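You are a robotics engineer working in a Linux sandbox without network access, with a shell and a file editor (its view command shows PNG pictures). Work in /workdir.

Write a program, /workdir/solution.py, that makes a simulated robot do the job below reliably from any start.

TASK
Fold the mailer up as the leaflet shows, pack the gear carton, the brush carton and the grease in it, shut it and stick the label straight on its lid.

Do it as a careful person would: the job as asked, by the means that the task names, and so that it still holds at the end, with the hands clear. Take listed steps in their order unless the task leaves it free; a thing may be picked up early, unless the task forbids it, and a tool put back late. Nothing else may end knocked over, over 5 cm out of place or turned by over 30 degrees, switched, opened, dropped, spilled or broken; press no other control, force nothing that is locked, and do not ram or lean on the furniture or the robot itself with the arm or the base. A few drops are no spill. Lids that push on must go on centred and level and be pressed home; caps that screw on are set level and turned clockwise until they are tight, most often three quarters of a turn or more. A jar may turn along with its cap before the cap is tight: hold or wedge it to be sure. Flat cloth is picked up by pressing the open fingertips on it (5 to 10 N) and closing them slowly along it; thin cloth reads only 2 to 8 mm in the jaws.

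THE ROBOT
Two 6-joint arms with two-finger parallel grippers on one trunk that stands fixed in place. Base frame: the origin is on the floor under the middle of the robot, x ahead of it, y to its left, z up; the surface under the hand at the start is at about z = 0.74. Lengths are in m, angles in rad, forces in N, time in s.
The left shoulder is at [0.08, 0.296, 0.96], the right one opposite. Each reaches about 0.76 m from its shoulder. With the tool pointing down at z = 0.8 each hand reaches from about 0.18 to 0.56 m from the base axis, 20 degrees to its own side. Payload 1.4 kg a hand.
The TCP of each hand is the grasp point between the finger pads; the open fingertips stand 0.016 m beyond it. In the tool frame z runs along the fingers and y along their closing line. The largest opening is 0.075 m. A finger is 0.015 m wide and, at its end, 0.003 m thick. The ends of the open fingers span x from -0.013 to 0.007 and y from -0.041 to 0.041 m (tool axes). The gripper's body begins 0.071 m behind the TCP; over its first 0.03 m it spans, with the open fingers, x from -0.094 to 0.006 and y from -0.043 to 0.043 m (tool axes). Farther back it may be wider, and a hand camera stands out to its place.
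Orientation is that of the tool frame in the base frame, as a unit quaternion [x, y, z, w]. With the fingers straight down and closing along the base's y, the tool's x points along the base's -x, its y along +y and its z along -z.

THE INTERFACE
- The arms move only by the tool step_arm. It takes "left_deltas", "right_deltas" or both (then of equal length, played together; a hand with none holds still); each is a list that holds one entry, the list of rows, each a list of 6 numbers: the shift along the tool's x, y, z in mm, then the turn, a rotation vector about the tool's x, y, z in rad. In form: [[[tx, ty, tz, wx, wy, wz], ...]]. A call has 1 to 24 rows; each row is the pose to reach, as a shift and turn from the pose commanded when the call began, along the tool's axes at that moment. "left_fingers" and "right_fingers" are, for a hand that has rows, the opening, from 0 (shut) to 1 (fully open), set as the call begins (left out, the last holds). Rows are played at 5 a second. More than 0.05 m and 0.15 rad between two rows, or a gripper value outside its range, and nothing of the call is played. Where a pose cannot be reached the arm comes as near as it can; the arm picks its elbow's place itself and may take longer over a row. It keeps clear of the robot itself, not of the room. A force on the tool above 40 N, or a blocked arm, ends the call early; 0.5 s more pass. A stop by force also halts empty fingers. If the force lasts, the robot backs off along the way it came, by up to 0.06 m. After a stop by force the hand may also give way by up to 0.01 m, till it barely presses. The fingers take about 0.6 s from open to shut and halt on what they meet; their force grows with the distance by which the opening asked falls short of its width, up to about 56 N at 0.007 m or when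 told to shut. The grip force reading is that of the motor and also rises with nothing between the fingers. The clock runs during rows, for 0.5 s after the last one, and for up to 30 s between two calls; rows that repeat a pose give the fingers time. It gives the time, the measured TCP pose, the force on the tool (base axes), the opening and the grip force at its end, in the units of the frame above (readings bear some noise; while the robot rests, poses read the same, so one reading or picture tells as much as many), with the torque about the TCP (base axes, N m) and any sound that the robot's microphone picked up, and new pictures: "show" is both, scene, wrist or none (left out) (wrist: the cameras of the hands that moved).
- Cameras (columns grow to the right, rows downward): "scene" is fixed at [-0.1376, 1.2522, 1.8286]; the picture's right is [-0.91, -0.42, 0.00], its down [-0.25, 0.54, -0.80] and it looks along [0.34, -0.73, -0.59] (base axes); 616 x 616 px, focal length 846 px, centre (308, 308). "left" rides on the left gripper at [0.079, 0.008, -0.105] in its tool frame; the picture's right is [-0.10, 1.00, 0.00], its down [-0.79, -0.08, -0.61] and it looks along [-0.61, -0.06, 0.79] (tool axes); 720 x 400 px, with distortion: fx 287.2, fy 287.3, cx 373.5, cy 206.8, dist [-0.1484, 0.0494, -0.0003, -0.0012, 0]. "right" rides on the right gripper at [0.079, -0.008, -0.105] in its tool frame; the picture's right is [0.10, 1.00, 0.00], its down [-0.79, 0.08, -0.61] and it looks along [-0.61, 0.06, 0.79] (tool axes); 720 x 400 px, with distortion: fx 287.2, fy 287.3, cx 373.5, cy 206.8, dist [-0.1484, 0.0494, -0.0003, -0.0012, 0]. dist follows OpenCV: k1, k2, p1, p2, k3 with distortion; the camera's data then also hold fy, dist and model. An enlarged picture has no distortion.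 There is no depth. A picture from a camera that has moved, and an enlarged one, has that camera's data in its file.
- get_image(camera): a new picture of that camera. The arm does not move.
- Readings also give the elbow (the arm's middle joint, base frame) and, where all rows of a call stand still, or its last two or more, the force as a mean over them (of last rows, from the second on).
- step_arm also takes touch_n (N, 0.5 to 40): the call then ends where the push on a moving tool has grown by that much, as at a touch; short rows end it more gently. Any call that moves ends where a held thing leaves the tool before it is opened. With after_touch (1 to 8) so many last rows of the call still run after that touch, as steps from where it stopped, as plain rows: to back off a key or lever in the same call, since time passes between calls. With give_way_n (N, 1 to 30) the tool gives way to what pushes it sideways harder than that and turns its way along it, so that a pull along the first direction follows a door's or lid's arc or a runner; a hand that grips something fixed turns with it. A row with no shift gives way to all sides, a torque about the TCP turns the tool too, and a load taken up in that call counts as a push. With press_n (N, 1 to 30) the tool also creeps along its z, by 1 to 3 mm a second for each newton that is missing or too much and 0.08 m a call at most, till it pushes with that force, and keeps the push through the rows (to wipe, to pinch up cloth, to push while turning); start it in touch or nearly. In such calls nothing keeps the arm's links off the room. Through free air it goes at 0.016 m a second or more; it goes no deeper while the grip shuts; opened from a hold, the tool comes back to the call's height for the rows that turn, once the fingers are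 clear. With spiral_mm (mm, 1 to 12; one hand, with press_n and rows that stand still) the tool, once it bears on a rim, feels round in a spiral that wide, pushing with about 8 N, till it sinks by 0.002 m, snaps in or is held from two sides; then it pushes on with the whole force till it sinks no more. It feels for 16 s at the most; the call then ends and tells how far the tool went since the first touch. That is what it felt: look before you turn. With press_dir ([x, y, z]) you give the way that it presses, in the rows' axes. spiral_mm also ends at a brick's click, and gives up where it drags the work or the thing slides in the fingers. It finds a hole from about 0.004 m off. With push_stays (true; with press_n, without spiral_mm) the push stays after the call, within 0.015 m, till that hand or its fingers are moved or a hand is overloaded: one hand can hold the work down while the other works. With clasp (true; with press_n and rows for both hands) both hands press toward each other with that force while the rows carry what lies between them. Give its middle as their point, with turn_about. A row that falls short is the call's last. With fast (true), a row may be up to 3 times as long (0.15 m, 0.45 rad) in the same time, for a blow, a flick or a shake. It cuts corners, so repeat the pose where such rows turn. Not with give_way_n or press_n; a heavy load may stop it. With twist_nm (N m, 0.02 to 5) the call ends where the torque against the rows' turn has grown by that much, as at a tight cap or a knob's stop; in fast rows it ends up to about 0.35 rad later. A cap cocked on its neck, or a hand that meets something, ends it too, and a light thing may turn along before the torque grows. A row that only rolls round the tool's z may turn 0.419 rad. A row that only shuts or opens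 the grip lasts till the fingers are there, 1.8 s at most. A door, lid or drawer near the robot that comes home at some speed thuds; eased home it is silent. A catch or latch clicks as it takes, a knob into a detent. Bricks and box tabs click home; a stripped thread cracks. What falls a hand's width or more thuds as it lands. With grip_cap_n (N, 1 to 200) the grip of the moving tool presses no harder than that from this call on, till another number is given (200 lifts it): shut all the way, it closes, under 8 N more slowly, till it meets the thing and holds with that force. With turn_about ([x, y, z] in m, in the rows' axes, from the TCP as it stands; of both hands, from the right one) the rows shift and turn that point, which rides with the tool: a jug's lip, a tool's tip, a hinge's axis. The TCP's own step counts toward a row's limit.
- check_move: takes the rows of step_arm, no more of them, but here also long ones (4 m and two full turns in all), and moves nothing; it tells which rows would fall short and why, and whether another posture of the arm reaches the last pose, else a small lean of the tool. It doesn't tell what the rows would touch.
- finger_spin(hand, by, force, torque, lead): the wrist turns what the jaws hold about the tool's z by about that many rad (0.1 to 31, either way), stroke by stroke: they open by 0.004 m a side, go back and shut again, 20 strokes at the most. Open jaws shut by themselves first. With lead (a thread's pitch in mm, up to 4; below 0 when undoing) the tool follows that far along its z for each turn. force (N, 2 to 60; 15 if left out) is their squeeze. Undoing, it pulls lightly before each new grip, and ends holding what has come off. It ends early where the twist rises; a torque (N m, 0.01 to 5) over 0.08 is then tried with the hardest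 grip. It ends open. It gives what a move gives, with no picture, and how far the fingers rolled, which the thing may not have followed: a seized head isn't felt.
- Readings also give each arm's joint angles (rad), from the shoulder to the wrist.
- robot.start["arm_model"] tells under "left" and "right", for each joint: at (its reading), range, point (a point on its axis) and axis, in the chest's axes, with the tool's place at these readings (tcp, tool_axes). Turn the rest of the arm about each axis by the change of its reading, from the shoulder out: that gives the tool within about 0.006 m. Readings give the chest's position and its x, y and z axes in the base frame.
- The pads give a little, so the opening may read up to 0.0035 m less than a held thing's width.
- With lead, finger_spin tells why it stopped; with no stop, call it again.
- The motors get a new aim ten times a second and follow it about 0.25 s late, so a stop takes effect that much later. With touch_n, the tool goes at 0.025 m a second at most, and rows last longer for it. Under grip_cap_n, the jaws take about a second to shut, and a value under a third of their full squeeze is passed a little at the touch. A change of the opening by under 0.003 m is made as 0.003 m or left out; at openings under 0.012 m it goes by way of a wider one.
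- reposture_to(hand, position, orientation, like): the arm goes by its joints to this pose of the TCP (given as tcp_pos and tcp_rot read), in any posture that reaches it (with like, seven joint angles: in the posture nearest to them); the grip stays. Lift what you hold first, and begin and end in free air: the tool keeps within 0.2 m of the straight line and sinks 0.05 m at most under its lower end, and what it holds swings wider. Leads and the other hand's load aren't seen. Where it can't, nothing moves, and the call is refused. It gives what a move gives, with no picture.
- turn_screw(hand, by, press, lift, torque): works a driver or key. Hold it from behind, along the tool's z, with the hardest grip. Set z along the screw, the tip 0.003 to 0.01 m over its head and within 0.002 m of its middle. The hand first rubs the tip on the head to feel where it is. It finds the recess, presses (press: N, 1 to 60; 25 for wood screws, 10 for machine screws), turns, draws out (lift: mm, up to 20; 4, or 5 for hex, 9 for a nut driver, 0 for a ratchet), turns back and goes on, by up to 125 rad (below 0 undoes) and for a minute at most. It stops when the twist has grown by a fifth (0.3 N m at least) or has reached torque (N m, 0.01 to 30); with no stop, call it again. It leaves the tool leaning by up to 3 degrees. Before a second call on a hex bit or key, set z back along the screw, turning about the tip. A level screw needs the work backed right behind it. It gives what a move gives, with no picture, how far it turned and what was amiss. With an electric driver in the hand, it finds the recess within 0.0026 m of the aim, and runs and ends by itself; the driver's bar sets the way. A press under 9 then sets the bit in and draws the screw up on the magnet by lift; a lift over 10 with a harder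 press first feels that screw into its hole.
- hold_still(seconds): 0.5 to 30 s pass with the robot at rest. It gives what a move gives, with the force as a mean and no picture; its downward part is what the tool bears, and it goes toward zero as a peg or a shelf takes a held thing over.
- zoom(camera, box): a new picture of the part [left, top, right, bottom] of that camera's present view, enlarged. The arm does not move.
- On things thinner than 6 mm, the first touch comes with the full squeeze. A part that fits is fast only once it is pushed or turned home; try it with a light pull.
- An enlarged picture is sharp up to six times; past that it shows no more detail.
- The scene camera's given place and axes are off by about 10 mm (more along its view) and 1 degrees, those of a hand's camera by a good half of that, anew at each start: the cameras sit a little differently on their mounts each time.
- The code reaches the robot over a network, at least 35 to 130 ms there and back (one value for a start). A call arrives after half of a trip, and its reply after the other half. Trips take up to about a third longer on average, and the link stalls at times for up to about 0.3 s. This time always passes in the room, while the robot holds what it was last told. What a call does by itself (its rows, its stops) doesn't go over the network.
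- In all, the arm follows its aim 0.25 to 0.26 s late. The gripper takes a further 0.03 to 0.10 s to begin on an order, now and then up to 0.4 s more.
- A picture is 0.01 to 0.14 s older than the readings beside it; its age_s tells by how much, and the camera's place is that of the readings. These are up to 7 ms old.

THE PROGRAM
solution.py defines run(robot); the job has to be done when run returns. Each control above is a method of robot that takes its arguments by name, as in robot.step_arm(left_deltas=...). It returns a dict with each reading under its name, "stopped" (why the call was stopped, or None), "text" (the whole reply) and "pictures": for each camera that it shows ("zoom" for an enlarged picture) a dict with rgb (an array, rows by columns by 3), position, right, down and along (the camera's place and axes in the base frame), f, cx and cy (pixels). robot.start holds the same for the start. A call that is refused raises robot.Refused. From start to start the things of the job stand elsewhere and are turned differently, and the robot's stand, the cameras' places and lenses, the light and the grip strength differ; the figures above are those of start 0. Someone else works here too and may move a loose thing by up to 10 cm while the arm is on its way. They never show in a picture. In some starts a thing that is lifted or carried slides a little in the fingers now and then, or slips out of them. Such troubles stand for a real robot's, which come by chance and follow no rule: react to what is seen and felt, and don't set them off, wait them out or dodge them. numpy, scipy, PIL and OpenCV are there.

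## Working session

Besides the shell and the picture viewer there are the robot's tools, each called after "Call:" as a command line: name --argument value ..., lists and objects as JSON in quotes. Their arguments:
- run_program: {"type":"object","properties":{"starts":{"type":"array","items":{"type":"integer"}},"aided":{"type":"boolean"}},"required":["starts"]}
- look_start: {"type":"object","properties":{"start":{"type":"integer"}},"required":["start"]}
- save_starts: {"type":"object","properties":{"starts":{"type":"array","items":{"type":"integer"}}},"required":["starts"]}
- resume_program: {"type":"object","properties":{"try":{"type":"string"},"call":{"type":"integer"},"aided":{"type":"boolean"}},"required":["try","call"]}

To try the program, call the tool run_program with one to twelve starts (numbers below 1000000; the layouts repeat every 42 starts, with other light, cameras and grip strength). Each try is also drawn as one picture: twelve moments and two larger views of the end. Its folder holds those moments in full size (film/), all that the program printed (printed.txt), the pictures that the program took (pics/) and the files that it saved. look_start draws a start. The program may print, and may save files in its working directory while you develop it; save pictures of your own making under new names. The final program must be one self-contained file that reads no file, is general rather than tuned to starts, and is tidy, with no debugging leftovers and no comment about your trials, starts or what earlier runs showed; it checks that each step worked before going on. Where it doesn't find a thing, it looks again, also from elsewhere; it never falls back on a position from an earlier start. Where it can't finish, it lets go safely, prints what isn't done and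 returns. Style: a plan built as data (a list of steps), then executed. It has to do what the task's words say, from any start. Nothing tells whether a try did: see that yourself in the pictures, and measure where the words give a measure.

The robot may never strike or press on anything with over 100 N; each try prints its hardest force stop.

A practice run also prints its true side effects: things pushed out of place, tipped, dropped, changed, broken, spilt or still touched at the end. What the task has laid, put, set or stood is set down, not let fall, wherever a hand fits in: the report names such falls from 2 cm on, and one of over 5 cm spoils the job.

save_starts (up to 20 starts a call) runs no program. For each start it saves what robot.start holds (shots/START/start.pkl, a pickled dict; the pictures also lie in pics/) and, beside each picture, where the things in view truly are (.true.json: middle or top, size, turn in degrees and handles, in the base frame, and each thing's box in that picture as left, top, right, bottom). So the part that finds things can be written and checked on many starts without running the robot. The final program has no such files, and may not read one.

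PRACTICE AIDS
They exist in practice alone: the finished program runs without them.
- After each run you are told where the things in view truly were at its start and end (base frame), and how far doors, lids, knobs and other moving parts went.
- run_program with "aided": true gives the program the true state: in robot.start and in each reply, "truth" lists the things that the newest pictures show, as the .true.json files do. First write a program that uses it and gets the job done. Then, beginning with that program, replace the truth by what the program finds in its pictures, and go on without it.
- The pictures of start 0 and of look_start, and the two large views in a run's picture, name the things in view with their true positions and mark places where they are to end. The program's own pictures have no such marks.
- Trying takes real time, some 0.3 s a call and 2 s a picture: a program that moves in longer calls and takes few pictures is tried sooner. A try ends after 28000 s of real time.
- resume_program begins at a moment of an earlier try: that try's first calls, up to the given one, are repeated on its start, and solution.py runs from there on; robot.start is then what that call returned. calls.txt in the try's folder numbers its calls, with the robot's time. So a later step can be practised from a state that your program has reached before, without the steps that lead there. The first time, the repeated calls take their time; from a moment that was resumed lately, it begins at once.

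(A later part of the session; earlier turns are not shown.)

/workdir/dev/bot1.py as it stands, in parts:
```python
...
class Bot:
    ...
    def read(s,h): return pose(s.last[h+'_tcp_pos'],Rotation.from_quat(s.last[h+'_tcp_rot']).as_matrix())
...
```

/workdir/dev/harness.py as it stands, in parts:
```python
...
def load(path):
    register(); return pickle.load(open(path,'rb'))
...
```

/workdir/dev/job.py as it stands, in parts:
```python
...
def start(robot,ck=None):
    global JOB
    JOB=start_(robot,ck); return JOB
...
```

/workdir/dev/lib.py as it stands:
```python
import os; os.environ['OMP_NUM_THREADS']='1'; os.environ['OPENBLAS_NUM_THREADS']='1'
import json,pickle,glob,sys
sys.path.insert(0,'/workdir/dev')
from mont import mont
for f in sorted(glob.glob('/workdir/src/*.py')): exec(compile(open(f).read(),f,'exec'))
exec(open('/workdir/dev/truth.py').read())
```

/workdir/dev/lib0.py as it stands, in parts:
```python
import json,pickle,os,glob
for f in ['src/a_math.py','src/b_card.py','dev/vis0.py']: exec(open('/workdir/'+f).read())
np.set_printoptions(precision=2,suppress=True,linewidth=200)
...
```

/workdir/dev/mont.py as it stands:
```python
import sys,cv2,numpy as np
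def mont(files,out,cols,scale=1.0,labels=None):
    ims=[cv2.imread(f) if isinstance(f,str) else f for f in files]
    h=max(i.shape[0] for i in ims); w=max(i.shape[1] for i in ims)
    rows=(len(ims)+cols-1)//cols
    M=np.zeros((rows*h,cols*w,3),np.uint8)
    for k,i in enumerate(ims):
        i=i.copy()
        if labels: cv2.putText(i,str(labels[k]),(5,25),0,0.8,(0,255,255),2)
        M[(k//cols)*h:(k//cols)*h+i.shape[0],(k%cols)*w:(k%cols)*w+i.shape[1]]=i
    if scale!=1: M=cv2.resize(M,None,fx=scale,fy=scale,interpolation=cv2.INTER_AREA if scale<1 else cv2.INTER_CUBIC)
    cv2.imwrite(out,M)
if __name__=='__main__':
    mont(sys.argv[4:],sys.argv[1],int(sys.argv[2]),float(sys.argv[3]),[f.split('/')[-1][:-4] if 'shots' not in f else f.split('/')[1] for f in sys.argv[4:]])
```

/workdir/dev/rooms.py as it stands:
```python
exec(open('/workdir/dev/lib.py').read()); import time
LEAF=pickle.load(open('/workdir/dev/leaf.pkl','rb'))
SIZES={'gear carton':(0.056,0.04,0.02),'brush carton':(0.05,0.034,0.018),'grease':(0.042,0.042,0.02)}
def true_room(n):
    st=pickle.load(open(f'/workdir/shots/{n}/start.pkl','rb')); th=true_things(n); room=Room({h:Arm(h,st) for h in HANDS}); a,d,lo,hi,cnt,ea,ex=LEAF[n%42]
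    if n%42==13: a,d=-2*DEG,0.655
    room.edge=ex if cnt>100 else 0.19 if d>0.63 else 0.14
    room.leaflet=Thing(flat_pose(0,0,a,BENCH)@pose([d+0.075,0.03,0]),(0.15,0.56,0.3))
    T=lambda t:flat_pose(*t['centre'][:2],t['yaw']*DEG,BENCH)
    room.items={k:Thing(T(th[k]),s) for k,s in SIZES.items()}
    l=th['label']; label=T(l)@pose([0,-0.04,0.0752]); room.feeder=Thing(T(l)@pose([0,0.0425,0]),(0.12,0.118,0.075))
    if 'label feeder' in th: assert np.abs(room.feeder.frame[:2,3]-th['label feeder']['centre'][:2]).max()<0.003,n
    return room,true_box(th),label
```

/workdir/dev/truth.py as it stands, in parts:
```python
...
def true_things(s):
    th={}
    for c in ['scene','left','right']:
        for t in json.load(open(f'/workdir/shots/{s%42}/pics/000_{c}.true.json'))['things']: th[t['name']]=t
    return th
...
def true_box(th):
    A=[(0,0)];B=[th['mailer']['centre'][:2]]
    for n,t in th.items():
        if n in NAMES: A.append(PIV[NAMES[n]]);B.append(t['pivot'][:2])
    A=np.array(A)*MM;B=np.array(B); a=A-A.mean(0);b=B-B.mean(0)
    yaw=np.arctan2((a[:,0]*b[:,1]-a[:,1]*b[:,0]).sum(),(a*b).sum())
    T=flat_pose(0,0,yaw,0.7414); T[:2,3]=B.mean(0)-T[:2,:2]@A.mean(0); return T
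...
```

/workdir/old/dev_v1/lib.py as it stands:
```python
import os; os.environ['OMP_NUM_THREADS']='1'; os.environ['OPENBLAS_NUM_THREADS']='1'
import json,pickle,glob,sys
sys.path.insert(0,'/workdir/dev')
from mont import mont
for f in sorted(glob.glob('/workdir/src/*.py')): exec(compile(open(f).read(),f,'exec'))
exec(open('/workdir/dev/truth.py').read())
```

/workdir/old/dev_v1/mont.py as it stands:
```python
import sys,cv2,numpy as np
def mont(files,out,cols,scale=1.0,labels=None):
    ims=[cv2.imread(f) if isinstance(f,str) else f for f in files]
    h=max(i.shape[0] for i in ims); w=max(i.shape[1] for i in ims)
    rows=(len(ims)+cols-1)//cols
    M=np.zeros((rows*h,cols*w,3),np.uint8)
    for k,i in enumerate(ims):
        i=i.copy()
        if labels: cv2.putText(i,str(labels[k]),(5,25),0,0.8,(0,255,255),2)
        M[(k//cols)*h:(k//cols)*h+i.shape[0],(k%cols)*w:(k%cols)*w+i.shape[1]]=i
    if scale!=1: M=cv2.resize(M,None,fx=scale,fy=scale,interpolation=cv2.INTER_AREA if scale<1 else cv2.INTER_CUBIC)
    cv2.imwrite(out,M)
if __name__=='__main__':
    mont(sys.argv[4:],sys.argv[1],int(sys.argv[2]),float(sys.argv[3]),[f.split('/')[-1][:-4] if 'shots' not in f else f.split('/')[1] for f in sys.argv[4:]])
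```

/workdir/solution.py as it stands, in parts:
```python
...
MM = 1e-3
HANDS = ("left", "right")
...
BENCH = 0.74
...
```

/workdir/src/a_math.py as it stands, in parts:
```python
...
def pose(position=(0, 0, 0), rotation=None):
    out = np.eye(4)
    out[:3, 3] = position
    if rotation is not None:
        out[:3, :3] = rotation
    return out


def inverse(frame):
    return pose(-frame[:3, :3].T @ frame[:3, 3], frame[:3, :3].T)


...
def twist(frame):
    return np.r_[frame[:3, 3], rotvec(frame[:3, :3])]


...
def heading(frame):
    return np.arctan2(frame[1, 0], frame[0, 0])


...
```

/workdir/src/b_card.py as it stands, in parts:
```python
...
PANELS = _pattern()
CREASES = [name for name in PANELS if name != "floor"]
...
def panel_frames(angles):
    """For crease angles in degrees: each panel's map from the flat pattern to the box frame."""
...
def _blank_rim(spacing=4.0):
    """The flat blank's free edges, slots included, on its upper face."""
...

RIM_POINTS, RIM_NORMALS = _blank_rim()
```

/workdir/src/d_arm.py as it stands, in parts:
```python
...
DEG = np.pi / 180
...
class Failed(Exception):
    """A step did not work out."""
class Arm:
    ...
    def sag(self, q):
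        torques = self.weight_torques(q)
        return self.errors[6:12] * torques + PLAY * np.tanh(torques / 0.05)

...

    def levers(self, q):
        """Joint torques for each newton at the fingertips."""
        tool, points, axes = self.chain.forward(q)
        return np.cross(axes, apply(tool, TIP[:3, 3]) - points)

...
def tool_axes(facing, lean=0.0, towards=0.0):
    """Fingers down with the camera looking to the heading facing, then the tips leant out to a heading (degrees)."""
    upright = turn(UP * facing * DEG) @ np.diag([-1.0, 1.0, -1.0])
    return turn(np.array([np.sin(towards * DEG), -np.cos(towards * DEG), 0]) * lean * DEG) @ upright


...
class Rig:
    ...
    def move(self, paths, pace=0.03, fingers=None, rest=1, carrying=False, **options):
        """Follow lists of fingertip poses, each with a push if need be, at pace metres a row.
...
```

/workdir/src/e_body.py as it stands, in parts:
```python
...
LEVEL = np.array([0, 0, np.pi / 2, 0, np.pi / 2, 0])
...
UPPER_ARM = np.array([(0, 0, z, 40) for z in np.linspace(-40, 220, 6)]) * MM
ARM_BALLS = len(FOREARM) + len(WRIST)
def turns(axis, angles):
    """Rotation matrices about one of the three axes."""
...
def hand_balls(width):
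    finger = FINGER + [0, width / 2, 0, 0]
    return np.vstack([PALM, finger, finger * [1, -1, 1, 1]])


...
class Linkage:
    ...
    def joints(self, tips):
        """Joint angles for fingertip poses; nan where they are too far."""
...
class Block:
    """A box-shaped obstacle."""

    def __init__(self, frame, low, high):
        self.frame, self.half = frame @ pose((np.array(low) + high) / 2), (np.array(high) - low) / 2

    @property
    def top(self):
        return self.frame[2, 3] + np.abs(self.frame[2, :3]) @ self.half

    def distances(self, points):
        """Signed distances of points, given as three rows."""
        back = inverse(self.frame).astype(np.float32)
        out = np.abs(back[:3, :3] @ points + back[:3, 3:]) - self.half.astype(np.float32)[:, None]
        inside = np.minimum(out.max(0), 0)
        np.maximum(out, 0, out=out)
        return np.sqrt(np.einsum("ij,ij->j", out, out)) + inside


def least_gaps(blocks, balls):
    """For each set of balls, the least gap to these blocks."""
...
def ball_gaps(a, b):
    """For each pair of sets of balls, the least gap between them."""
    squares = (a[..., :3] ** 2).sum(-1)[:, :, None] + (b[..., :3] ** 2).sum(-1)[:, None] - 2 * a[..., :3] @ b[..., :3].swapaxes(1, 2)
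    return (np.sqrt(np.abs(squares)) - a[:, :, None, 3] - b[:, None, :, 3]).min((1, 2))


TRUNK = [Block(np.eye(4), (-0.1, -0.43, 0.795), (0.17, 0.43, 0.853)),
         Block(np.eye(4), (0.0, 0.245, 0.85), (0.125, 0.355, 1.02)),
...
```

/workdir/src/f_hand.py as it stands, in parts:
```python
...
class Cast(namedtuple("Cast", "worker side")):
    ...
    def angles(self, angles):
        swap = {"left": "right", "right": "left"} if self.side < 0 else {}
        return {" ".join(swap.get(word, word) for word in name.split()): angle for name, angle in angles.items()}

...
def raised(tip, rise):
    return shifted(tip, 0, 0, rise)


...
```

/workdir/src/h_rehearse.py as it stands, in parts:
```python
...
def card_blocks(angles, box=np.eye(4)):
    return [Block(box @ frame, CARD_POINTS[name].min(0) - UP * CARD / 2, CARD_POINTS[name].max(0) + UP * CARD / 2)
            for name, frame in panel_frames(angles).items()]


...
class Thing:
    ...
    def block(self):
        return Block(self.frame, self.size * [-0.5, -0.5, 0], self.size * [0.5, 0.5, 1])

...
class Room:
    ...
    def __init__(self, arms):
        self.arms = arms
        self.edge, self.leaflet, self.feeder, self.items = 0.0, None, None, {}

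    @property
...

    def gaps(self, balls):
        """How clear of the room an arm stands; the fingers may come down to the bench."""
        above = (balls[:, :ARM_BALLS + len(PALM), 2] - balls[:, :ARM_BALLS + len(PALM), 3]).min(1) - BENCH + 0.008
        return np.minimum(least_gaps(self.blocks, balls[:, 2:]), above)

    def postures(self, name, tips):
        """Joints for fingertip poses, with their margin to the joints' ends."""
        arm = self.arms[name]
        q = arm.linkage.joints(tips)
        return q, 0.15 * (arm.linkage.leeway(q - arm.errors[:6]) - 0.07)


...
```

View /workdir/start0/pics/000_scene.png

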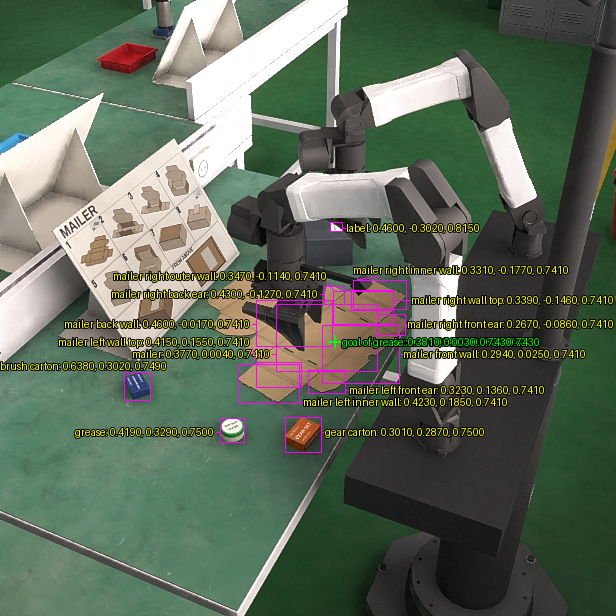

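View /workdir/start0/pics/000_left.png

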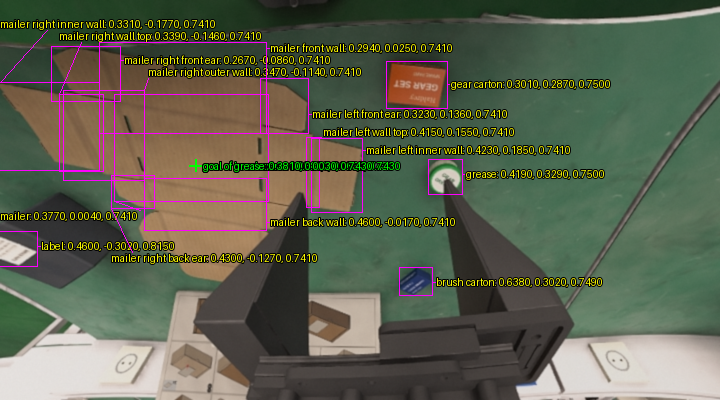

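```bash
cd /workdir && cat > /tmp/q.py <<'EOF'
exec(open('/workdir/dev/rooms.py').read())
for n in (0,7,25):
    st=pickle.load(open(f'/workdir/shots/{n}/start.pkl','rb')); a=Arm('left',st); print(a.chain.low,a.chain.high, st['chest position'], a.linkage.foot, a.linkage.shoulder, a.linkage.upper, a.linkage.fore)
    th=true_things(n)
    for k,t in th.items():
        if 'goal' in k or 'label' in k or 'grease' in k: print(k,{a:b for a,b in t.items() if a not in('box','name')})
    print(heading(true_box(th))/DEG)
print(json.load(open('/workdir/shots/0/pics/000_scene.true.json')).keys())
EOF
python3 /tmp/q.py; cat old/src_v1/l_label.py; cat dev/t21.py; cat dev/dry.py; cat dev/l.sh dev/last.sh
```

```text
[-2.58 -1.54  0.03 -1.54  0.03 -2.06] [3.02 2.06 3.05 1.54 3.11 2.06] [0.0, 0.0002, 0.9601] [0.06 0.3 ] (0.020044414635708274+0.9601j) (-4.8298351543116236e-05+0.26396504928038156j) (0.24501734041638407+0.059994264902908157j)
grease {'centre': [0.419, 0.329, 0.75], 'size': [0.042, 0.042, 0.02], 'yaw': 54.0, 'tilt': 0, 'foot_top_z': [0.74, 0.76]}
label {'centre': [0.46, -0.302, 0.815], 'size': [0.056, 0.08, 0.0], 'yaw': -61.0, 'tilt': 0, 'foot_top_z': [0.815, 0.816]}
-104.15404666501874
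[-2.58 -1.54  0.03 -1.54  0.03 -2.06] [3.02 2.06 3.05 1.54 3.11 2.06] [-0.0001, -0.0002, 0.96] [0.06 0.3 ] (0.019932325317418204+0.96j) (4.530263989936667e-05+0.2639686681726612j) (0.24496893252017854+0.060075137067163276j)
grease {'centre': [0.575, 0.113, 0.75], 'size': [0.042, 0.042, 0.02], 'yaw': 45.0, 'tilt': 0, 'foot_top_z': [0.74, 0.76]}
label {'centre': [0.307, -0.408, 0.815], 'size': [0.056, 0.08, 0.0], 'yaw': -113.0, 'tilt': 0, 'foot_top_z': [0.815, 0.816]}
label feeder {'centre': [0.346, -0.424, 0.777], 'size': [0.12, 0.118, 0.075], 'yaw': -113.0, 'tilt': 0, 'foot_top_z': [0.74, 0.815]}
10.162417311387788
[-2.58 -1.54  0.03 -1.54  0.03 -2.06] [3.02 2.06 3.05 1.54 3.11 2.06] [-0.0, -0.0001, 0.96] [0.06 0.3 ] (0.02006611154966602+0.96j) (-9.738516071269854e-05+0.2639811354940962j) (0.24506407960400717+0.060012096505400514j)
grease {'centre': [0.57, 0.261, 0.75], 'size': [0.042, 0.042, 0.02], 'yaw': 3.0, 'tilt': 0, 'foot_top_z': [0.74, 0.76]}
label {'centre': [0.486, -0.283, 0.815], 'size': [0.056, 0.08, 0.0], 'yaw': -114.0, 'tilt': 0, 'foot_top_z': [0.815, 0.816]}
label feeder {'centre': [0.525, -0.3, 0.777], 'size': [0.12, 0.118, 0.075], 'yaw': -114.0, 'tilt': 0, 'foot_top_z': [0.74, 0.815]}
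-98.236120335909
dict_keys(['time_s', 'things'])


# ---------------------------------------------------------------- the label
# Label frame: origin in the middle of the end that stands out over the feeder, y along the label, z up.

LABEL_WIDTH, LABEL_LENGTH = 0.056, 0.080


def label_pinch(side, reach, rise, slope):
    """Fingertip pose in the label frame: so far in from the end and so high (mm), pointing down the slope."""
    return pose(np.array([0, reach, rise]) * MM, hand_axes(side, 90, 0, slope - 90))


def take_label_moves(side):
    name, pinch = WORKER[side], label_pinch(side, 15, 2, 40)
    away = shifted(pinch, side, 0, -30, 0)
    return [Move({name: [raised(away, 50), away]}, fingers={name: 0.024}, grip_cap_n=200),
            Move({name: pinch}, 0.005),
            Move({name: pinch}, fingers={name: 0.0}, rest=5),
            Move({name: shifted(pinch, side, 0, 0, 15)}, 0.003),
            Move({name: shifted(pinch, side, 0, 10, 40)}, 0.004),
            Move({name: shifted(pinch, side, 0, 10, 85)}, 0.005)]


LABEL_PLACE = pose(np.array([20.7, -40, 55.6]) * MM, turn([2.2 * DEG, 0, 0]))


def lay_label_moves(side, free=70.0, slope=45):
    """Set the label's far end down, lower the rest about it and draw the lower finger out from under it."""
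    name = WORKER[side]

    def holding(angle):
        return LABEL_PLACE @ label_pinch(side, 80 - free * np.cos(angle * DEG) + (slope - angle) / 40,
                                         free * np.sin(angle * DEG), slope)

    touch, low = holding(slope + 2), holding(5)
    opened = low @ pose([0, -side * 0.005, 0])
    return [Move({name: [raised(touch, 40), raised(touch, 10)]}, 0.02, carrying=True),
            Move({name: [holding(angle) for angle in np.linspace(slope + 2, 5, 7)]}, 0.003, carrying=True),
            Move({name: opened}, fingers={name: 0.01}, rest=2),
            Move({name: shifted(opened, side, 0, -12, -1)}, 0.002),
            Move({name: shifted(opened, side, 0, -30, 0)}, 0.003),
            Move({name: shifted(opened, side, 0, -35, 50)}, 0.02)]


def smooth_label_moves(side):
    """Dab the label down from its far end to its near end."""
    name, moves = WORKER[side], []
    for y in (72, 56, 40, 24, 7):
        tip = LABEL_PLACE @ hand_at(side, 0, y, 1.4, (0, 15, 0), CORNER)
        moves += [Move({name: raised(tip, 10)}, 0.02, fingers={name: 0.028}),
                  Move({name: [tip, (tip, press(4))]}, 0.005), Move({name: [tip, raised(tip, 10)]}, 0.01, rest=0)]
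    return moves
exec(open('/workdir/dev/rooms.py').read())
S=[(s,k) for s in(40,55) for k in(-20,0,20,40)]
R={(c,s):Rehearsal(c.moves(take_label_moves(*s))) for c in CASTS if c.worker=='right' for s in S}
for n in range(42):
    room,B,L=true_room(n); f=room.feeder; room.feeder=None
    M={k:r.margins(room,L[None])[0]*1e3 for k,r in R.items()}
    if max(v for (c,s),v in M.items() if s==(40,0))<20: print(n,L[:2,3],round(heading(L)/DEG+90),'|',' | '.join(' '.join('%3.0f'%max(-9,M[c,s]) for s in S) for c in CASTS if c.worker=='right'))
fb=Thing(inverse(L)@f.frame,f.size).block
for s in S:
    t=label_pinch(15,2,*s); b=placed(hand_balls(0.024),t[None,:3,3],t[None,:3,:3]); print(s,round(fb.gaps(b)[0]*1e3,1),end='; ')
"""kinematic dry run: python3 dev/dry.py START | python3 dev/dry.py START CKFILE"""
import os,sys; os.environ['OMP_NUM_THREADS']='1'; os.environ['OPENBLAS_NUM_THREADS']='1'
os.makedirs('/tmp/dry',exist_ok=True); os.chdir('/tmp/dry')
if os.path.exists('log.txt'): os.remove('log.txt')
import runpy,pickle,numpy as np
G=runpy.run_path('/workdir/solution.py'); G=G['run'].__globals__
from scipy.spatial.transform import Rotation
exec(open('/workdir/dev/coll.py').read(),G); CX,CZ=pickle.load(open('/workdir/dev/coll3.pkl','rb'))
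def box_gaps(job,h,tip,width):
    pts=G['apply'](tip,np.vstack([G['finger_points'](width)[::3],G['apply'](G['inverse'](G['TIP']),G['HC'][-129:])])); out={'bench':pts[G['apply'](G['inverse'](tip),pts)[:,2]<-0.025,2].min()-0.74}
    for n,t in THINGS.items():
        p=G['apply'](G['inverse'](G['flat_pose'](*t['centre'][:2],t['yaw']*np.pi/180,t['centre'][2])),pts); out[n]=np.linalg.norm((np.abs(p)-np.array(t['size'])/2).clip(0),axis=1).min()-0.005
    for n,F in G['panel_frames'](job.angles).items():
        p=G['apply'](G['inverse'](job.box@F),pts)*1e3; o=np.array(G['PANELS'][n][3],np.float32)
        p=p[(np.abs(p[:,2])<15)&(p[:,:2]>o.min(0)-15).all(1)&(p[:,:2]<o.max(0)+15).all(1)]
        if len(p): out[n]=min(np.hypot(max(0,-G['cv2'].pointPolygonTest(o,(float(a),float(b)),True)),c) for a,b,c in p)/1e3-0.0014
    return out
THINGS={n:t for n,t in G['true_things'](int(sys.argv[1])).items() if n in('label feeder','gear carton','brush carton','grease')}
class Fake:
    fake=1
    class Refused(Exception): pass
    def __init__(s,n):
        s.start=pickle.load(open(f'/workdir/shots/{n}/start.pkl','rb')); s.start['truth']=list(G['true_things'](n).values())
        s.r={k:v for k,v in s.start.items() if k!='pictures'}; s.r['text']=''; s.r['pictures']={}
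        s.arms={h:G['Arm'](h,s.start) for h in G['HANDS']}; s.T={h:a.read for h,a in s.arms.items()}; s.q={h:a.q for h,a in s.arms.items()}; s.calls=0; s.pics=0
        if len(sys.argv)>2:
            s.fake=2
    def adopt(s,rig):
        for h,a in rig.arms.items(): s.T[h]=a.command; s.q[h]=a.q_command; s.put(h)
    mins={}; aims={'left':[],'right':[]}
    def low(s,k,v): s.mins[k]=min(s.mins.get(k,9),v)
    def report(s):
        t=' '.join(f"{k}={v*1e3-(15 if ':' in k else 0):.0f}" for k,v in s.mins.items() if v<0.025); s.mins={}; return t
    def put(s,h):
        s.r[h+'_tcp_pos']=s.T[h][:3,3].tolist(); s.r[h+'_tcp_rot']=Rotation.from_matrix(s.T[h][:3,:3]).as_quat().tolist(); s.r[h+'_joint angles']=np.insert(s.q[h],2,0).tolist()
    def step_arm(s,**k):
        s.calls+=1; Q={h:[] for h in s.T}
        for h in s.T:
            if h+'_deltas' in k:
                rows=np.array(k[h+'_deltas'][0]); assert len(rows)<=24; T0=s.T[h]
                for d in rows:
                    T=T0@G['nudge'](d*[1e-3,1e-3,1e-3,1,1,1]); e=G['twist'](G['inverse'](s.T[h])@T)
                    assert np.linalg.norm(e[:3])<0.05 and np.linalg.norm(e[3:])<0.15,e
                    s.T[h]=T; s.q[h],m=s.arms[h].chain.solve(T,s.q[h]); Q[h].append(s.q[h]); s.low('joint '+h[0],m/10)
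                s.put(h)
                if h+'_fingers' in k: s.r[h+'_gripper_width']=k[h+'_fingers']*0.075 if 'grip_cap_n' not in k else {35:0.034,200:k[h+'_fingers']*0.075}.get(k['grip_cap_n'],0.002)
        s.r['t']+=len(rows)*0.2+0.5
        for i in range(len(rows)):
            c={h:G['cloud'](s.arms[h].chain,Q[h][i] if Q[h] else s.q[h],CX) for h in s.T}; s.low('arms',G['arm_gap'](*c.values()))
            for h in s.T: s.low('body '+h[0],G['body_gap'](c[h],CZ))
        job=G.get('JOB')
        if job:
            for h in s.T:
                a=job.rig.arms[h]
                for q in s.aims[h]:
                    for n,g in box_gaps(job,h,a.tip_at(q),s.r[h+'_gripper_width']).items(): s.low(h[0].upper()+':'+n,g+0.015)
                s.aims[h]=[]
                if Q[h]: s.T0,s.q0=s.T[h],s.q[h]; s.q[h]=a.q_aim+a.lead*0; s.T[h]=a.chain.forward(s.q[h])[0]; s.put(h); s.T[h],s.q[h]=s.T0,s.q0
        return dict(s.r)
    def hold_still(s,**k): return dict(s.r)
    def get_image(s,camera): s.pics+=1; return dict(text='',pictures={camera:s.start['pictures'][camera]},truth=s.start['truth'])
    def zoom(s,camera,box): s.pics+=1; return dict(text='',pictures={'zoom':s.start['pictures'][camera]},truth=s.start['truth'])
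_order=G['Arm'].order
def order(a,q,push): Fake.aims[a.name].append(q); return _order(a,q,push)
G['Arm'].order=order
f=Fake(int(sys.argv[1])); G['DRY']=f
try: G['run'](f)
finally: print(open('log.txt').read())
print('dry ok: calls',f.calls,'pics',f.pics,'t',round(f.r['t']))
#!/bin/bash
cd /workdir; d=$(ls -d runs/* | tail -1); tail -${1:-30} $d/log.txt | sed -E 's/ (rfe|lfe|lbe|rbe)=(8[5-9]|9[0-3])//g; s/ (lo|ro|front|back)=(89|90)//g; s/ (lt|rt)=8[0-3]//g; s/ (li|ri)=9[6-9]//g; s/raw \[[0-9, ]*\] //' | cut -c1-200
#!/bin/bash
# show log of newest run (or given number) and montage its pictures
cd /workdir; d=$(ls -d runs/${1:-*}* | tail -1); echo $d; cat $d/log.txt | tail -${2:-80}; tail -5 $d/printed.txt
rm -f v/m1.png; f=$(ls $d/pics/*.png | grep -v 000_ | tail -${3:-6}); [ -n "$f" ] && python3 dev/mont.py v/m1.png 2 ${4:-0.8} $f
```

```bash
cd /workdir && cat old/src_v1/i_sides.py | sed -n 1,60p; ls runs/058_start25 runs/058_start25/pics | head -40; cat runs/058_start25/printed.txt | head; tail -5 runs/058_start25/calls.txt; du -sh runs; df -h . | tail -1
```

```text
def wall_grip(side):
    return hand_at(side, -52, -HALF_DEPTH, 37, (-90, 30, 0))


def take_wall_moves(angles, side):
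    """Pinch the front wall near the holder's end of it, and stand the box firmly on the bench."""
    name, grip = HOLDER[side], wall_grip(side)
    over = shifted(grip, side, 0, -50 * np.cos(angles["front"] * DEG), 0)
    return [Move({name: [raised(over, 80), raised(over, 30)]}, fingers={name: 0.032}, grip_cap_n=200),
            Move({name: over}, 0.01),
            Move({name: [blend(over, grip, 0.5), grip]}, 0.002, fingers={name: 0.0}, rest=4),
            Move({name: (grip, press(8))}, 0.005)]


def leave_wall_moves(side):
    name, grip = HOLDER[side], wall_grip(side)
    return [Move({name: grip}), Move({name: grip}, fingers={name: 0.028}, rest=2),
            Move({name: [raised(grip, 30), raised(grip, 80)]}, 0.02)]


def ear_moves(angles, side, end, peak):
    """Push an ear round from its outer face, far enough for it to spring back to square."""
    name, ear = WORKER[side], f"{WORKER[side]} {end} ear"
    sign = 1 if end == "back" else -1
    stances = {0: (0, 30, 40), 70: (0, 32, 30), 120: (0, 45, 30)} if end == "back" else {0: (100, 45, 0)}
    contact = (ear, (133, 78 * sign), (133, 92 * sign), stances)
    path = arc(angles, ear, side, contact, angles[ear], peak, 1.0)
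    back = slack(arc(angles, ear, side, contact, peak - 8, spring_back(peak) - 25))
    first = shifted(path[0][0], side, 0, 9 * sign, 0)
    if end == "back":
        way_in = [shifted(first, side, 60, -25, 70), shifted(first, side, 45, 0, 25), shifted(first, side, 25, 0, 3)]
    else:
        way_in = [raised(first, 70)]
    return [Move({name: way_in + [first]}, 0.02, fingers={name: 0.0}),
            Move({name: path}, 0.008, exact=True, dwell=2),
            Move({name: back + [shifted(back[-1], side, 20, -15 * sign, 55)]}, 0.012)]


def square_back_moves(angles, side):
    """Folding the ears leaves the back wall leaning; a push on the lid's wing stands it up again."""
    name = WORKER[side]
    contact = (name + " wing", (115, 178), (130, 178), {0: (10, 25, 48)})
    path = arc({**angles, "lid": 6, name + " wing": 6}, "back", side, contact, angles["back"], 93, 0.8)
    first = slack(arc(angles, "back", side, contact, angles["back"] - 8, angles["back"] - 8))[0]
    last = slack(arc(angles, "back", side, contact, 76, 76))[0]
    return [Move({name: [shifted(first, side, 60, -50, 30), shifted(first, side, 45, 0, 15), first]}, fingers={name: 0.0}),
            Move({name: path}, 0.014, exact=True),
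            Move({name: [last, shifted(last, side, 50, 0, 15)]}, 0.012)]


def side_contact(side):
    return WORKER[side] + " inner", (190, -10), (212, -10), {15: (0, 25, 40), 50: (0, 30, 42), 90: (0, 38, 22)}


def raise_side_moves(angles, side):
    """The holder tips the box back so that a finger gets under the side flap's end and swings it upright."""
    worker, holder, grip = WORKER[side], HOLDER[side], wall_grip(side)
    give = 0 if angles[holder + " inner"] > 45 else 12
runs/058_start25:
calls.txt
ck_laid.pkl
film
film.png
log.txt
pics
printed.txt
solution.py

runs/058_start25/pics:
370_right.json
370_right.png
373_zoom.json
373_zoom.png
374_right.json
374_right.png
376_right.json
376_right.png
378_zoom.json
378_zoom.png
380_right.json
380_right.png
383_zoom.json
383_zoom.png
400_zoom.json
400_zoom.png
337 704.6 s step_arm
338 706.2 s step_arm
339 707.4 s step_arm
340 711.1 s step_arm
341 711.2 s zoom
927M	runs
/dev/vda        252G  2.7G   79G   4% /
```

```bash
cd /workdir && git add -A src dev/*.py dev/*.sh >/dev/null 2>&1; git commit -qm "moves, rehearsal, router" ; python3 - <<'EOF'
import re
def sub(f,a,b,n=1):
    s=open(f).read(); assert s.count(a)>=1,(f,a); open(f,'w').write(s.replace(a,b) if n==0 else s.replace(a,b,n))
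sub('src/e_body.py','''TRUNK = [Block(np.eye(4), (-0.1, -0.43, 0.795), (0.17, 0.43, 0.853)),''','''def balls_hide(balls, eyes, points):
    """For each eye with its set of balls, which points lie behind a ball."""
    rays, centres = points - eyes[:, None], balls[..., :3] - eyes[:, None]
    lengths = (rays ** 2).sum(-1)[..., None]
    along = rays @ centres.swapaxes(1, 2)
    share = (along / lengths).clip(0, 1)
    return ((centres ** 2).sum(-1)[:, None] - 2 * share * along + share ** 2 * lengths < balls[:, None, :, 3] ** 2).any(-1)


TRUNK = [Block(np.eye(4), (-0.1, -0.43, 0.795), (0.17, 0.43, 0.853)),
         Block(np.eye(4), (-0.09, -0.05, 0.85), (0.03, 0.05, 1.8)),''')
sub('src/b_card.py','''RIM_POINTS, RIM_NORMALS = _blank_rim()''','''RIM_POINTS, RIM_NORMALS = _blank_rim()


def _pattern_map():
    """The flat pattern in cells of 1 mm, holding each panel's number."""
    cells = np.full((600, 600), -1, np.int32)
    for number, (*_, outline) in enumerate(PANELS.values()):
        cv2.fillPoly(cells, [np.round((np.array(outline) + 299.5) * 16).astype(np.int32)], number, shift=4)
    return cells


PATTERN = _pattern_map()


def card_hides(frames, eye, points, spare=1.0 * MM):
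    """Which points lie behind a panel as seen from the eye, and farther than spare from its plane."""
    stack = np.array([frames[name] for name in PANELS])
    axes, origins = stack[:, :3, :3], stack[:, None, :3, 3]
    near, far = (eye - origins) @ axes, (points - origins) @ axes
    through = (near[..., 2] * far[..., 2] < 0) & (np.abs(far[..., 2]) > spare)
    share = near[..., 2:] / np.where(through[..., None], near[..., 2:] - far[..., 2:], 1)
    cells = ((near + share * (far - near))[..., :2] / MM + 300).clip(0, 599).astype(int)
    return (through & (PATTERN[cells[..., 1], cells[..., 0]] == np.arange(len(stack))[:, None])).any(0)''')
sub('src/d_arm.py','''    def levers(self, q):''','''    @property
    def posture(self):
        """The real joint angles."""
        return self.q + self.errors[:6] + self.sag(self.q)

    def levers(self, q):''')
sub('src/h_rehearse.py','''        self.edge, self.leaflet, self.feeder, self.items = 0.0, None, None, {}
''','''        self.edge, self.leaflet, self.feeder, self.label, self.items = 0.0, None, None, None, {}
        self.box, self.angles = None, {name: 0.0 for name in CREASES}
''')
sub('src/h_rehearse.py','''    def gaps(self, balls):''','''    @property
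    def loose_blocks(self):
        card = card_blocks(self.angles, self.box) if self.box is not None else []
        return [block for block in card if block.top > BENCH + 0.008] + [item.block for item in self.items.values()]

    def gaps(self, balls):''')
EOF
cat > src/j_pilot.py <<'EOF'


# ---------------------------------------------------------------- through free air

ROOMY = 0.035
JOINT_WEIGHTS = np.array([1.0, 1.0, 0.8, 0.6, 0.6, 0.5])
NO_LOAD = np.zeros((0, 4))


def other_hand(name):
    return HANDS[1 - HANDS.index(name)]


def in_wrist_view(cameras, points):
    """For each pose of a hand's camera, which points it sees past its own fingers."""
    local = (points - cameras[:, None, :3, 3]) @ cameras[:, :3, :3]
    x, y = np.moveaxis(local[..., :2] / np.maximum(local[..., 2:], 1e-3), -1, 0)
    return (np.abs(x) < 1.25) & (y > -0.68) & (y < 0.55) & (np.abs(x) > 0.6 * y + 0.03)


class Pilot:
    """Takes the hands from place to place, clear of the room and of each other."""

    def __init__(self, rig, room, scene_eye):
        self.rig, self.room, self.scene_eye = rig, room, scene_eye
        self.loads, self.ceiling = {name: NO_LOAD for name in HANDS}, BENCH
        self.random = np.random.default_rng(0)

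    def bulk(self, name, q=None, width=0.0):
        arm = self.rig.arms[name]
        q, width = (arm.posture[None], arm.width) if q is None else (q, width)
        return arm.linkage.balls(q, np.vstack([hand_balls(width), self.loads[name]]), whole=True)

    def gaps(self, name, q, width=0.0):
        """The least gap to anything in each of these postures."""
        balls = self.bulk(name, q, width)
        lower, upper = balls[:, :-len(UPPER_ARM)], balls[:, -len(UPPER_ARM):]
        return np.min([least_gaps(self.room.blocks + self.room.loose_blocks, lower[:, 2:]),
                       (lower[..., 2] - lower[..., 3]).min(1) - self.ceiling,
                       ball_gaps(lower[:, 3:], self.bulk(other_hand(name))), ball_gaps(lower[:, ARM_BALLS:], upper)], 0)

    @staticmethod
    def along(corners, count):
        """Postures at even steps along each of these broken lines."""
        shares = np.linspace(0, corners.shape[1] - 1, count)
        k = np.minimum(shares.astype(int), corners.shape[1] - 2)
        return corners[:, k] + (shares - k)[:, None] * (corners[:, k + 1] - corners[:, k])

    def way(self, name, first, last, width):
        """Corners of a clear and short way between two postures."""
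        arm = self.rig.arms[name]
        ends = self.gaps(name, np.array([first, last]), width)
        low = np.minimum(arm.linkage.low + arm.errors[:6] + 0.15, np.minimum(first, last))
        high = np.maximum(arm.linkage.high + arm.errors[:6] - 0.15, np.maximum(first, last))

        def rate(ways):
            q = self.along(ways, 37)
            gaps = self.gaps(name, q.reshape(-1, 6), width).reshape(len(ways), -1)
            steps = np.linalg.norm(np.diff(q, axis=1) * JOINT_WEIGHTS, axis=2)
            gone = np.c_[np.zeros(len(ways)), steps.cumsum(1)]
            wanted = np.minimum(ROOMY, np.minimum(ends[0] + 0.12 * gone, ends[1] + 0.12 * (gone[:, -1:] - gone)))
            short = np.maximum(wanted - gaps, 0)[:, 1:] / 0.008
            safe = (gaps > np.minimum(0.003, ends.min() - 0.003)).all(1)
            return gone[:, -1] + (short ** 2 * steps).sum(1) + 5 * ~safe, short.max(1), safe

        ways = np.linspace(first, last, 4)[None]
        for attempt in range(16):
            costs, short, safe = rate(ways)
            k = costs.argmin()
            if safe[k] and (short[k] < (0.6 if attempt < 2 else 1.2) or attempt > 4):
                return ways[k]
            ways = np.repeat(ways[k][None], 48, 0)
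            spread = self.random.choice([0.05, 0.12, 0.25, 0.5], (47, 1, 1)) / JOINT_WEIGHTS
            ways[1:, 1:3] += spread * (self.random.normal(size=(47, 1, 6)) + self.random.normal(size=(47, 2, 6))) / 2
            if attempt == 0:
                for row, rise in enumerate((40, 80, 130, 180), 1):
                    ways[row, 1:3] = arm.linkage.joints(raised(arm.linkage.tips(np.array([first, last])), rise))
            ways = np.where(np.isnan(ways), ways[0], ways).clip(low, high)
        raise Failed(f"the {name} hand finds no free way")

    def path(self, name, goal, width):
        """Fingertip poses, a row apart, that lead to the goal."""
        arm = self.rig.arms[name]
        last = arm.linkage.joints(goal[None])[0]
        if not np.isfinite(last).all():
            raise Failed(f"the {name} hand can't reach {np.round(goal[:3, 3], 3)}")
        first = arm.linkage.joints(arm.aim[None])[0]
        first = first if np.abs(first - arm.posture).max() < 0.3 else arm.posture
        if np.abs(last - first).max() < 0.12:
            return [goal]
        q = self.along(self.way(name, first, last, width)[None], 151)[0]
        tips = arm.linkage.tips(q)
        steps = np.array([twist(inverse(a) @ b) for a, b in zip(tips, tips[1:])])
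        rows = np.max([np.linalg.norm(steps[:, :3], axis=1) / 0.034, np.linalg.norm(steps[:, 3:], axis=1) / 0.098,
                       np.abs(np.diff(q, axis=0)).max(1) / 0.14], 0).cumsum()
        marks = np.linspace(0, rows[-1], int(np.ceil(rows[-1])) + 1)[1:-1]
        return [tips[k] for k in np.searchsorted(rows, marks) + 1] + [goal]

    def fly(self, name, goal, width=None, rest=1):
        arm = self.rig.arms[name]
        carrying = len(self.loads[name]) > 0
        fingers = {} if carrying or width is None else {name: width}
        self.rig.move({name: self.path(name, goal, max(arm.width, width or 0.0))}, 0.04, fingers, rest, carrying)

    def hiding(self, name, q, points):
        """The share of these points that the arm hides from the scene camera in each posture."""
        return balls_hide(self.bulk(name, q), np.tile(self.scene_eye, (len(q), 1)), points).mean(1)

    def effort(self, name, q):
        return np.linalg.norm((q - self.rig.arms[name].posture) * JOINT_WEIGHTS, axis=1)

    def usable(self, name, tips, gap, most):
        """Some of these poses that the hand can take with this gap to everything, and their postures."""
        q, margin = self.room.postures(name, tips)
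        keep = np.flatnonzero(margin > 0.012)[:4 * most]
        keep = keep[self.gaps(name, q[keep]) > gap][:most] if len(keep) else keep
        return tips[keep], q[keep]

    def outlooks(self, name, target, nearest, farthest, most=150):
        """Poses from which the hand's camera looks at a place from all round."""
        count = 3000
        azimuth, roll = self.random.uniform(-np.pi, np.pi, (2, count))
        slant = np.arccos(self.random.uniform(0.55, 1, count))
        axes = turns(2, azimuth) @ turns(1, np.pi - slant) @ turns(2, roll)
        cameras = np.tile(np.eye(4), (count, 1, 1))
        cameras[:, :3, 3] = target - axes[:, :, 2] * self.random.uniform(nearest, farthest, (count, 1))
        cameras[:, :3, :3] = axes @ turns(0, -self.random.uniform(0.2, 0.4, count))
        return self.usable(name, cameras @ inverse(self.rig.arms[name].camera), 0.028, most)

    def vantage(self, name, points, nearest, farthest):
        """The pose from which the hand's camera sees these points best, while the scene camera sees them too."""
        tips, q = self.outlooks(name, points.mean(0), nearest, farthest)
        if not len(tips):
            raise Failed(f"the {name} hand finds no place to look from")
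        cameras = tips @ self.rig.arms[name].camera
        eyes = cameras[:, :3, 3]
        seen = in_wrist_view(cameras, points) & ~balls_hide(self.bulk(other_hand(name)), eyes, points)
        if self.room.box is not None:
            frames = {panel: self.room.box @ frame for panel, frame in panel_frames(self.room.angles).items()}
            seen &= ~np.array([card_hides(frames, eye, points, 2 * MM) for eye in eyes])
        worth = seen.mean(1) - 0.35 * self.hiding(name, q, points) - 0.07 * self.effort(name, q) \
            - 0.6 * np.linalg.norm(eyes - points.mean(0), axis=1)
        return tips[worth.argmax()]

    def berth(self, name):
        """A pose out at the arm's own side that leaves the scene camera its view of the bench."""
        side = self.rig.arms[name].side
        tips = np.array([pose([0.06 + reach * np.cos(swing * DEG), side * (0.3 + reach * np.sin(swing * DEG)), height],
                              tool_axes(side * swing, lean, side * swing))
                         for swing in (55, 70, 85) for reach in (0.22, 0.3, 0.38) for height in (0.9, 0.96) for lean in (0, 25)])
        tips, q = self.usable(name, tips, 0.03, len(tips))
        bench = np.array([(x, y, BENCH + 0.04) for x in np.linspace(0.26, 0.6, 8) for y in np.linspace(-0.35, 0.4, 16)])
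        return tips[(self.hiding(name, q, bench) + 0.02 * np.abs(q[:, 0] - LEVEL[0])).argmin()]
EOF
```

```text
bash: git: command not found
```

```bash
cd /workdir && mkdir -p old/bak1 && cp -r src old/bak1/ && cat > /tmp/q.py <<'EOF'
exec(open('/workdir/dev/lib.py').read())
rows={k:[] for k in('gear carton','brush carton','grease','label')}
for n in range(0,46):
    for c in('scene','left','right'):
        im=cv2.imread(f'/workdir/shots/{n}/pics/000_{c}.png')
        for t in json.load(open(f'/workdir/shots/{n}/pics/000_{c}.true.json'))['things']:
            if t['name'] in rows:
                b=[v for k,v in t.items() if 'box' in k][0]; cx,cy=(b[0]+b[2])/2,(b[1]+b[3])/2; h=max(b[2]-b[0],b[3]-b[1])*(0.75 if t['name']!='label' else 1.2)
                M=np.array([[h/40,0,cx-h],[0,h/40,cy-h]]); rows[t['name']].append(cv2.warpAffine(im,M,(80,80),flags=cv2.WARP_INVERSE_MAP|cv2.INTER_CUBIC))
print({k:len(v) for k,v in rows.items()})
mont(sum([v[:48]+[0*v[0]]*(48-len(v[:48])) for v in rows.values()],[]),'/workdir/v/m1.png',16)
EOF
python3 /tmp/q.py
```

```text
Traceback (most recent call last):
  File "/tmp/q.py", line 8, in <module>
    b=[v for k,v in t.items() if 'box' in k][0]; cx,cy=(b[0]+b[2])/2,(b[1]+b[3])/2; h=max(b[2]-b[0],b[3]-b[1])*(0.75 if t['name']!='label' else 1.2)
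      ~~~~~~~~~~~~~~~~~~~~~~~~~~~~~~~~~~~~~~^^^
IndexError: list index out of range
```

View /workdir/v/m1.png

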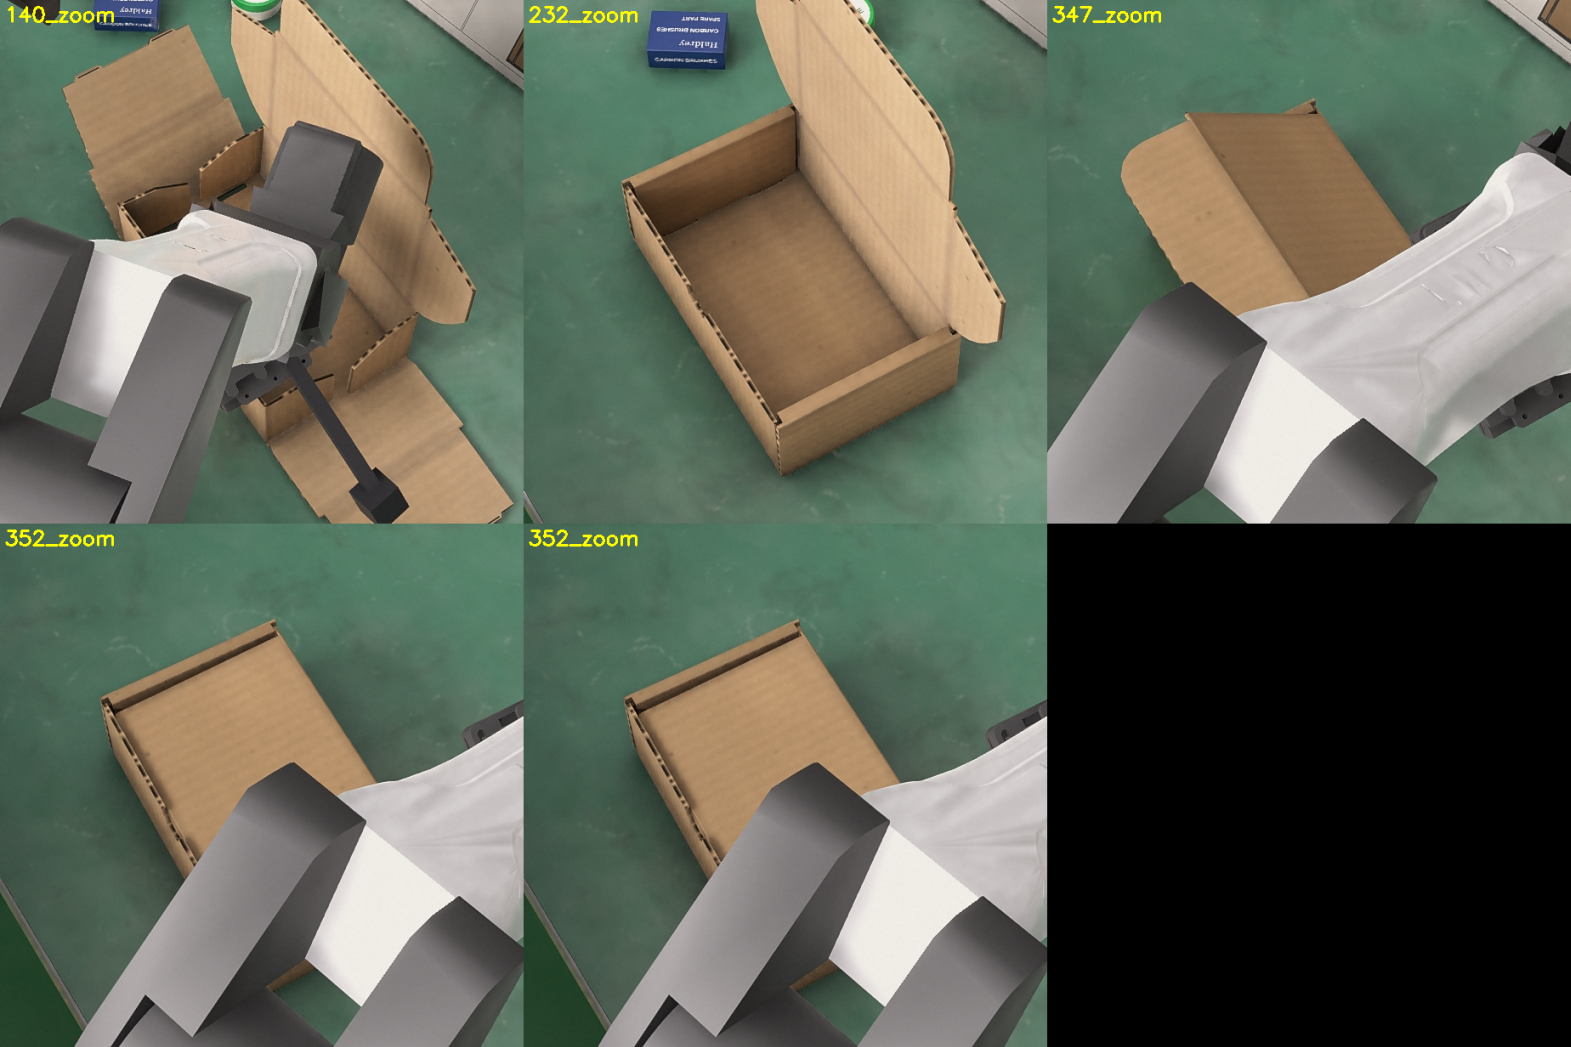

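```bash
cd /workdir && python3 -c "
import json;print([t for t in json.load(open('/workdir/shots/0/pics/000_scene.true.json'))['things'] if 'gear' in t['name'] or 'goal' in t['name']])"; sed -i "s/\[v for k,v in t.items() if 'box' in k\]\[0\]/[v for k,v in t.items() if isinstance(v,list) and len(v)==4][0]/" /tmp/q.py; python3 /tmp/q.py
```

```text
[{'name': 'gear carton', 'centre': [0.301, 0.287, 0.75], 'size': [0.056, 0.04, 0.02], 'yaw': -97.0, 'tilt': 0, 'foot_top_z': [0.74, 0.76], 'box': [285, 417, 321, 452]}]Traceback (most recent call last):
  File "/tmp/q.py", line 8, in <module>
    b=[v for k,v in t.items() if isinstance(v,list) and len(v)==4][0]; cx,cy=(b[0]+b[2])/2,(b[1]+b[3])/2; h=max(b[2]-b[0],b[3]-b[1])*(0.75 if t['name']!='label' else 1.2)
      ~~~~~~~~~~~~~~~~~~~~~~~~~~~~~~~~~~~~~~~~~~~~~~~~~~~~~~~~~~~~^^^
IndexError: list index out of range
```

```bash
cd /workdir && sed -i "s/if t\['name'\] in rows:/if t['name'] in rows and 'box' in t:/" /tmp/q.py; python3 /tmp/q.py
```

```text
{'gear carton': 120, 'brush carton': 126, 'grease': 124, 'label': 112}
```

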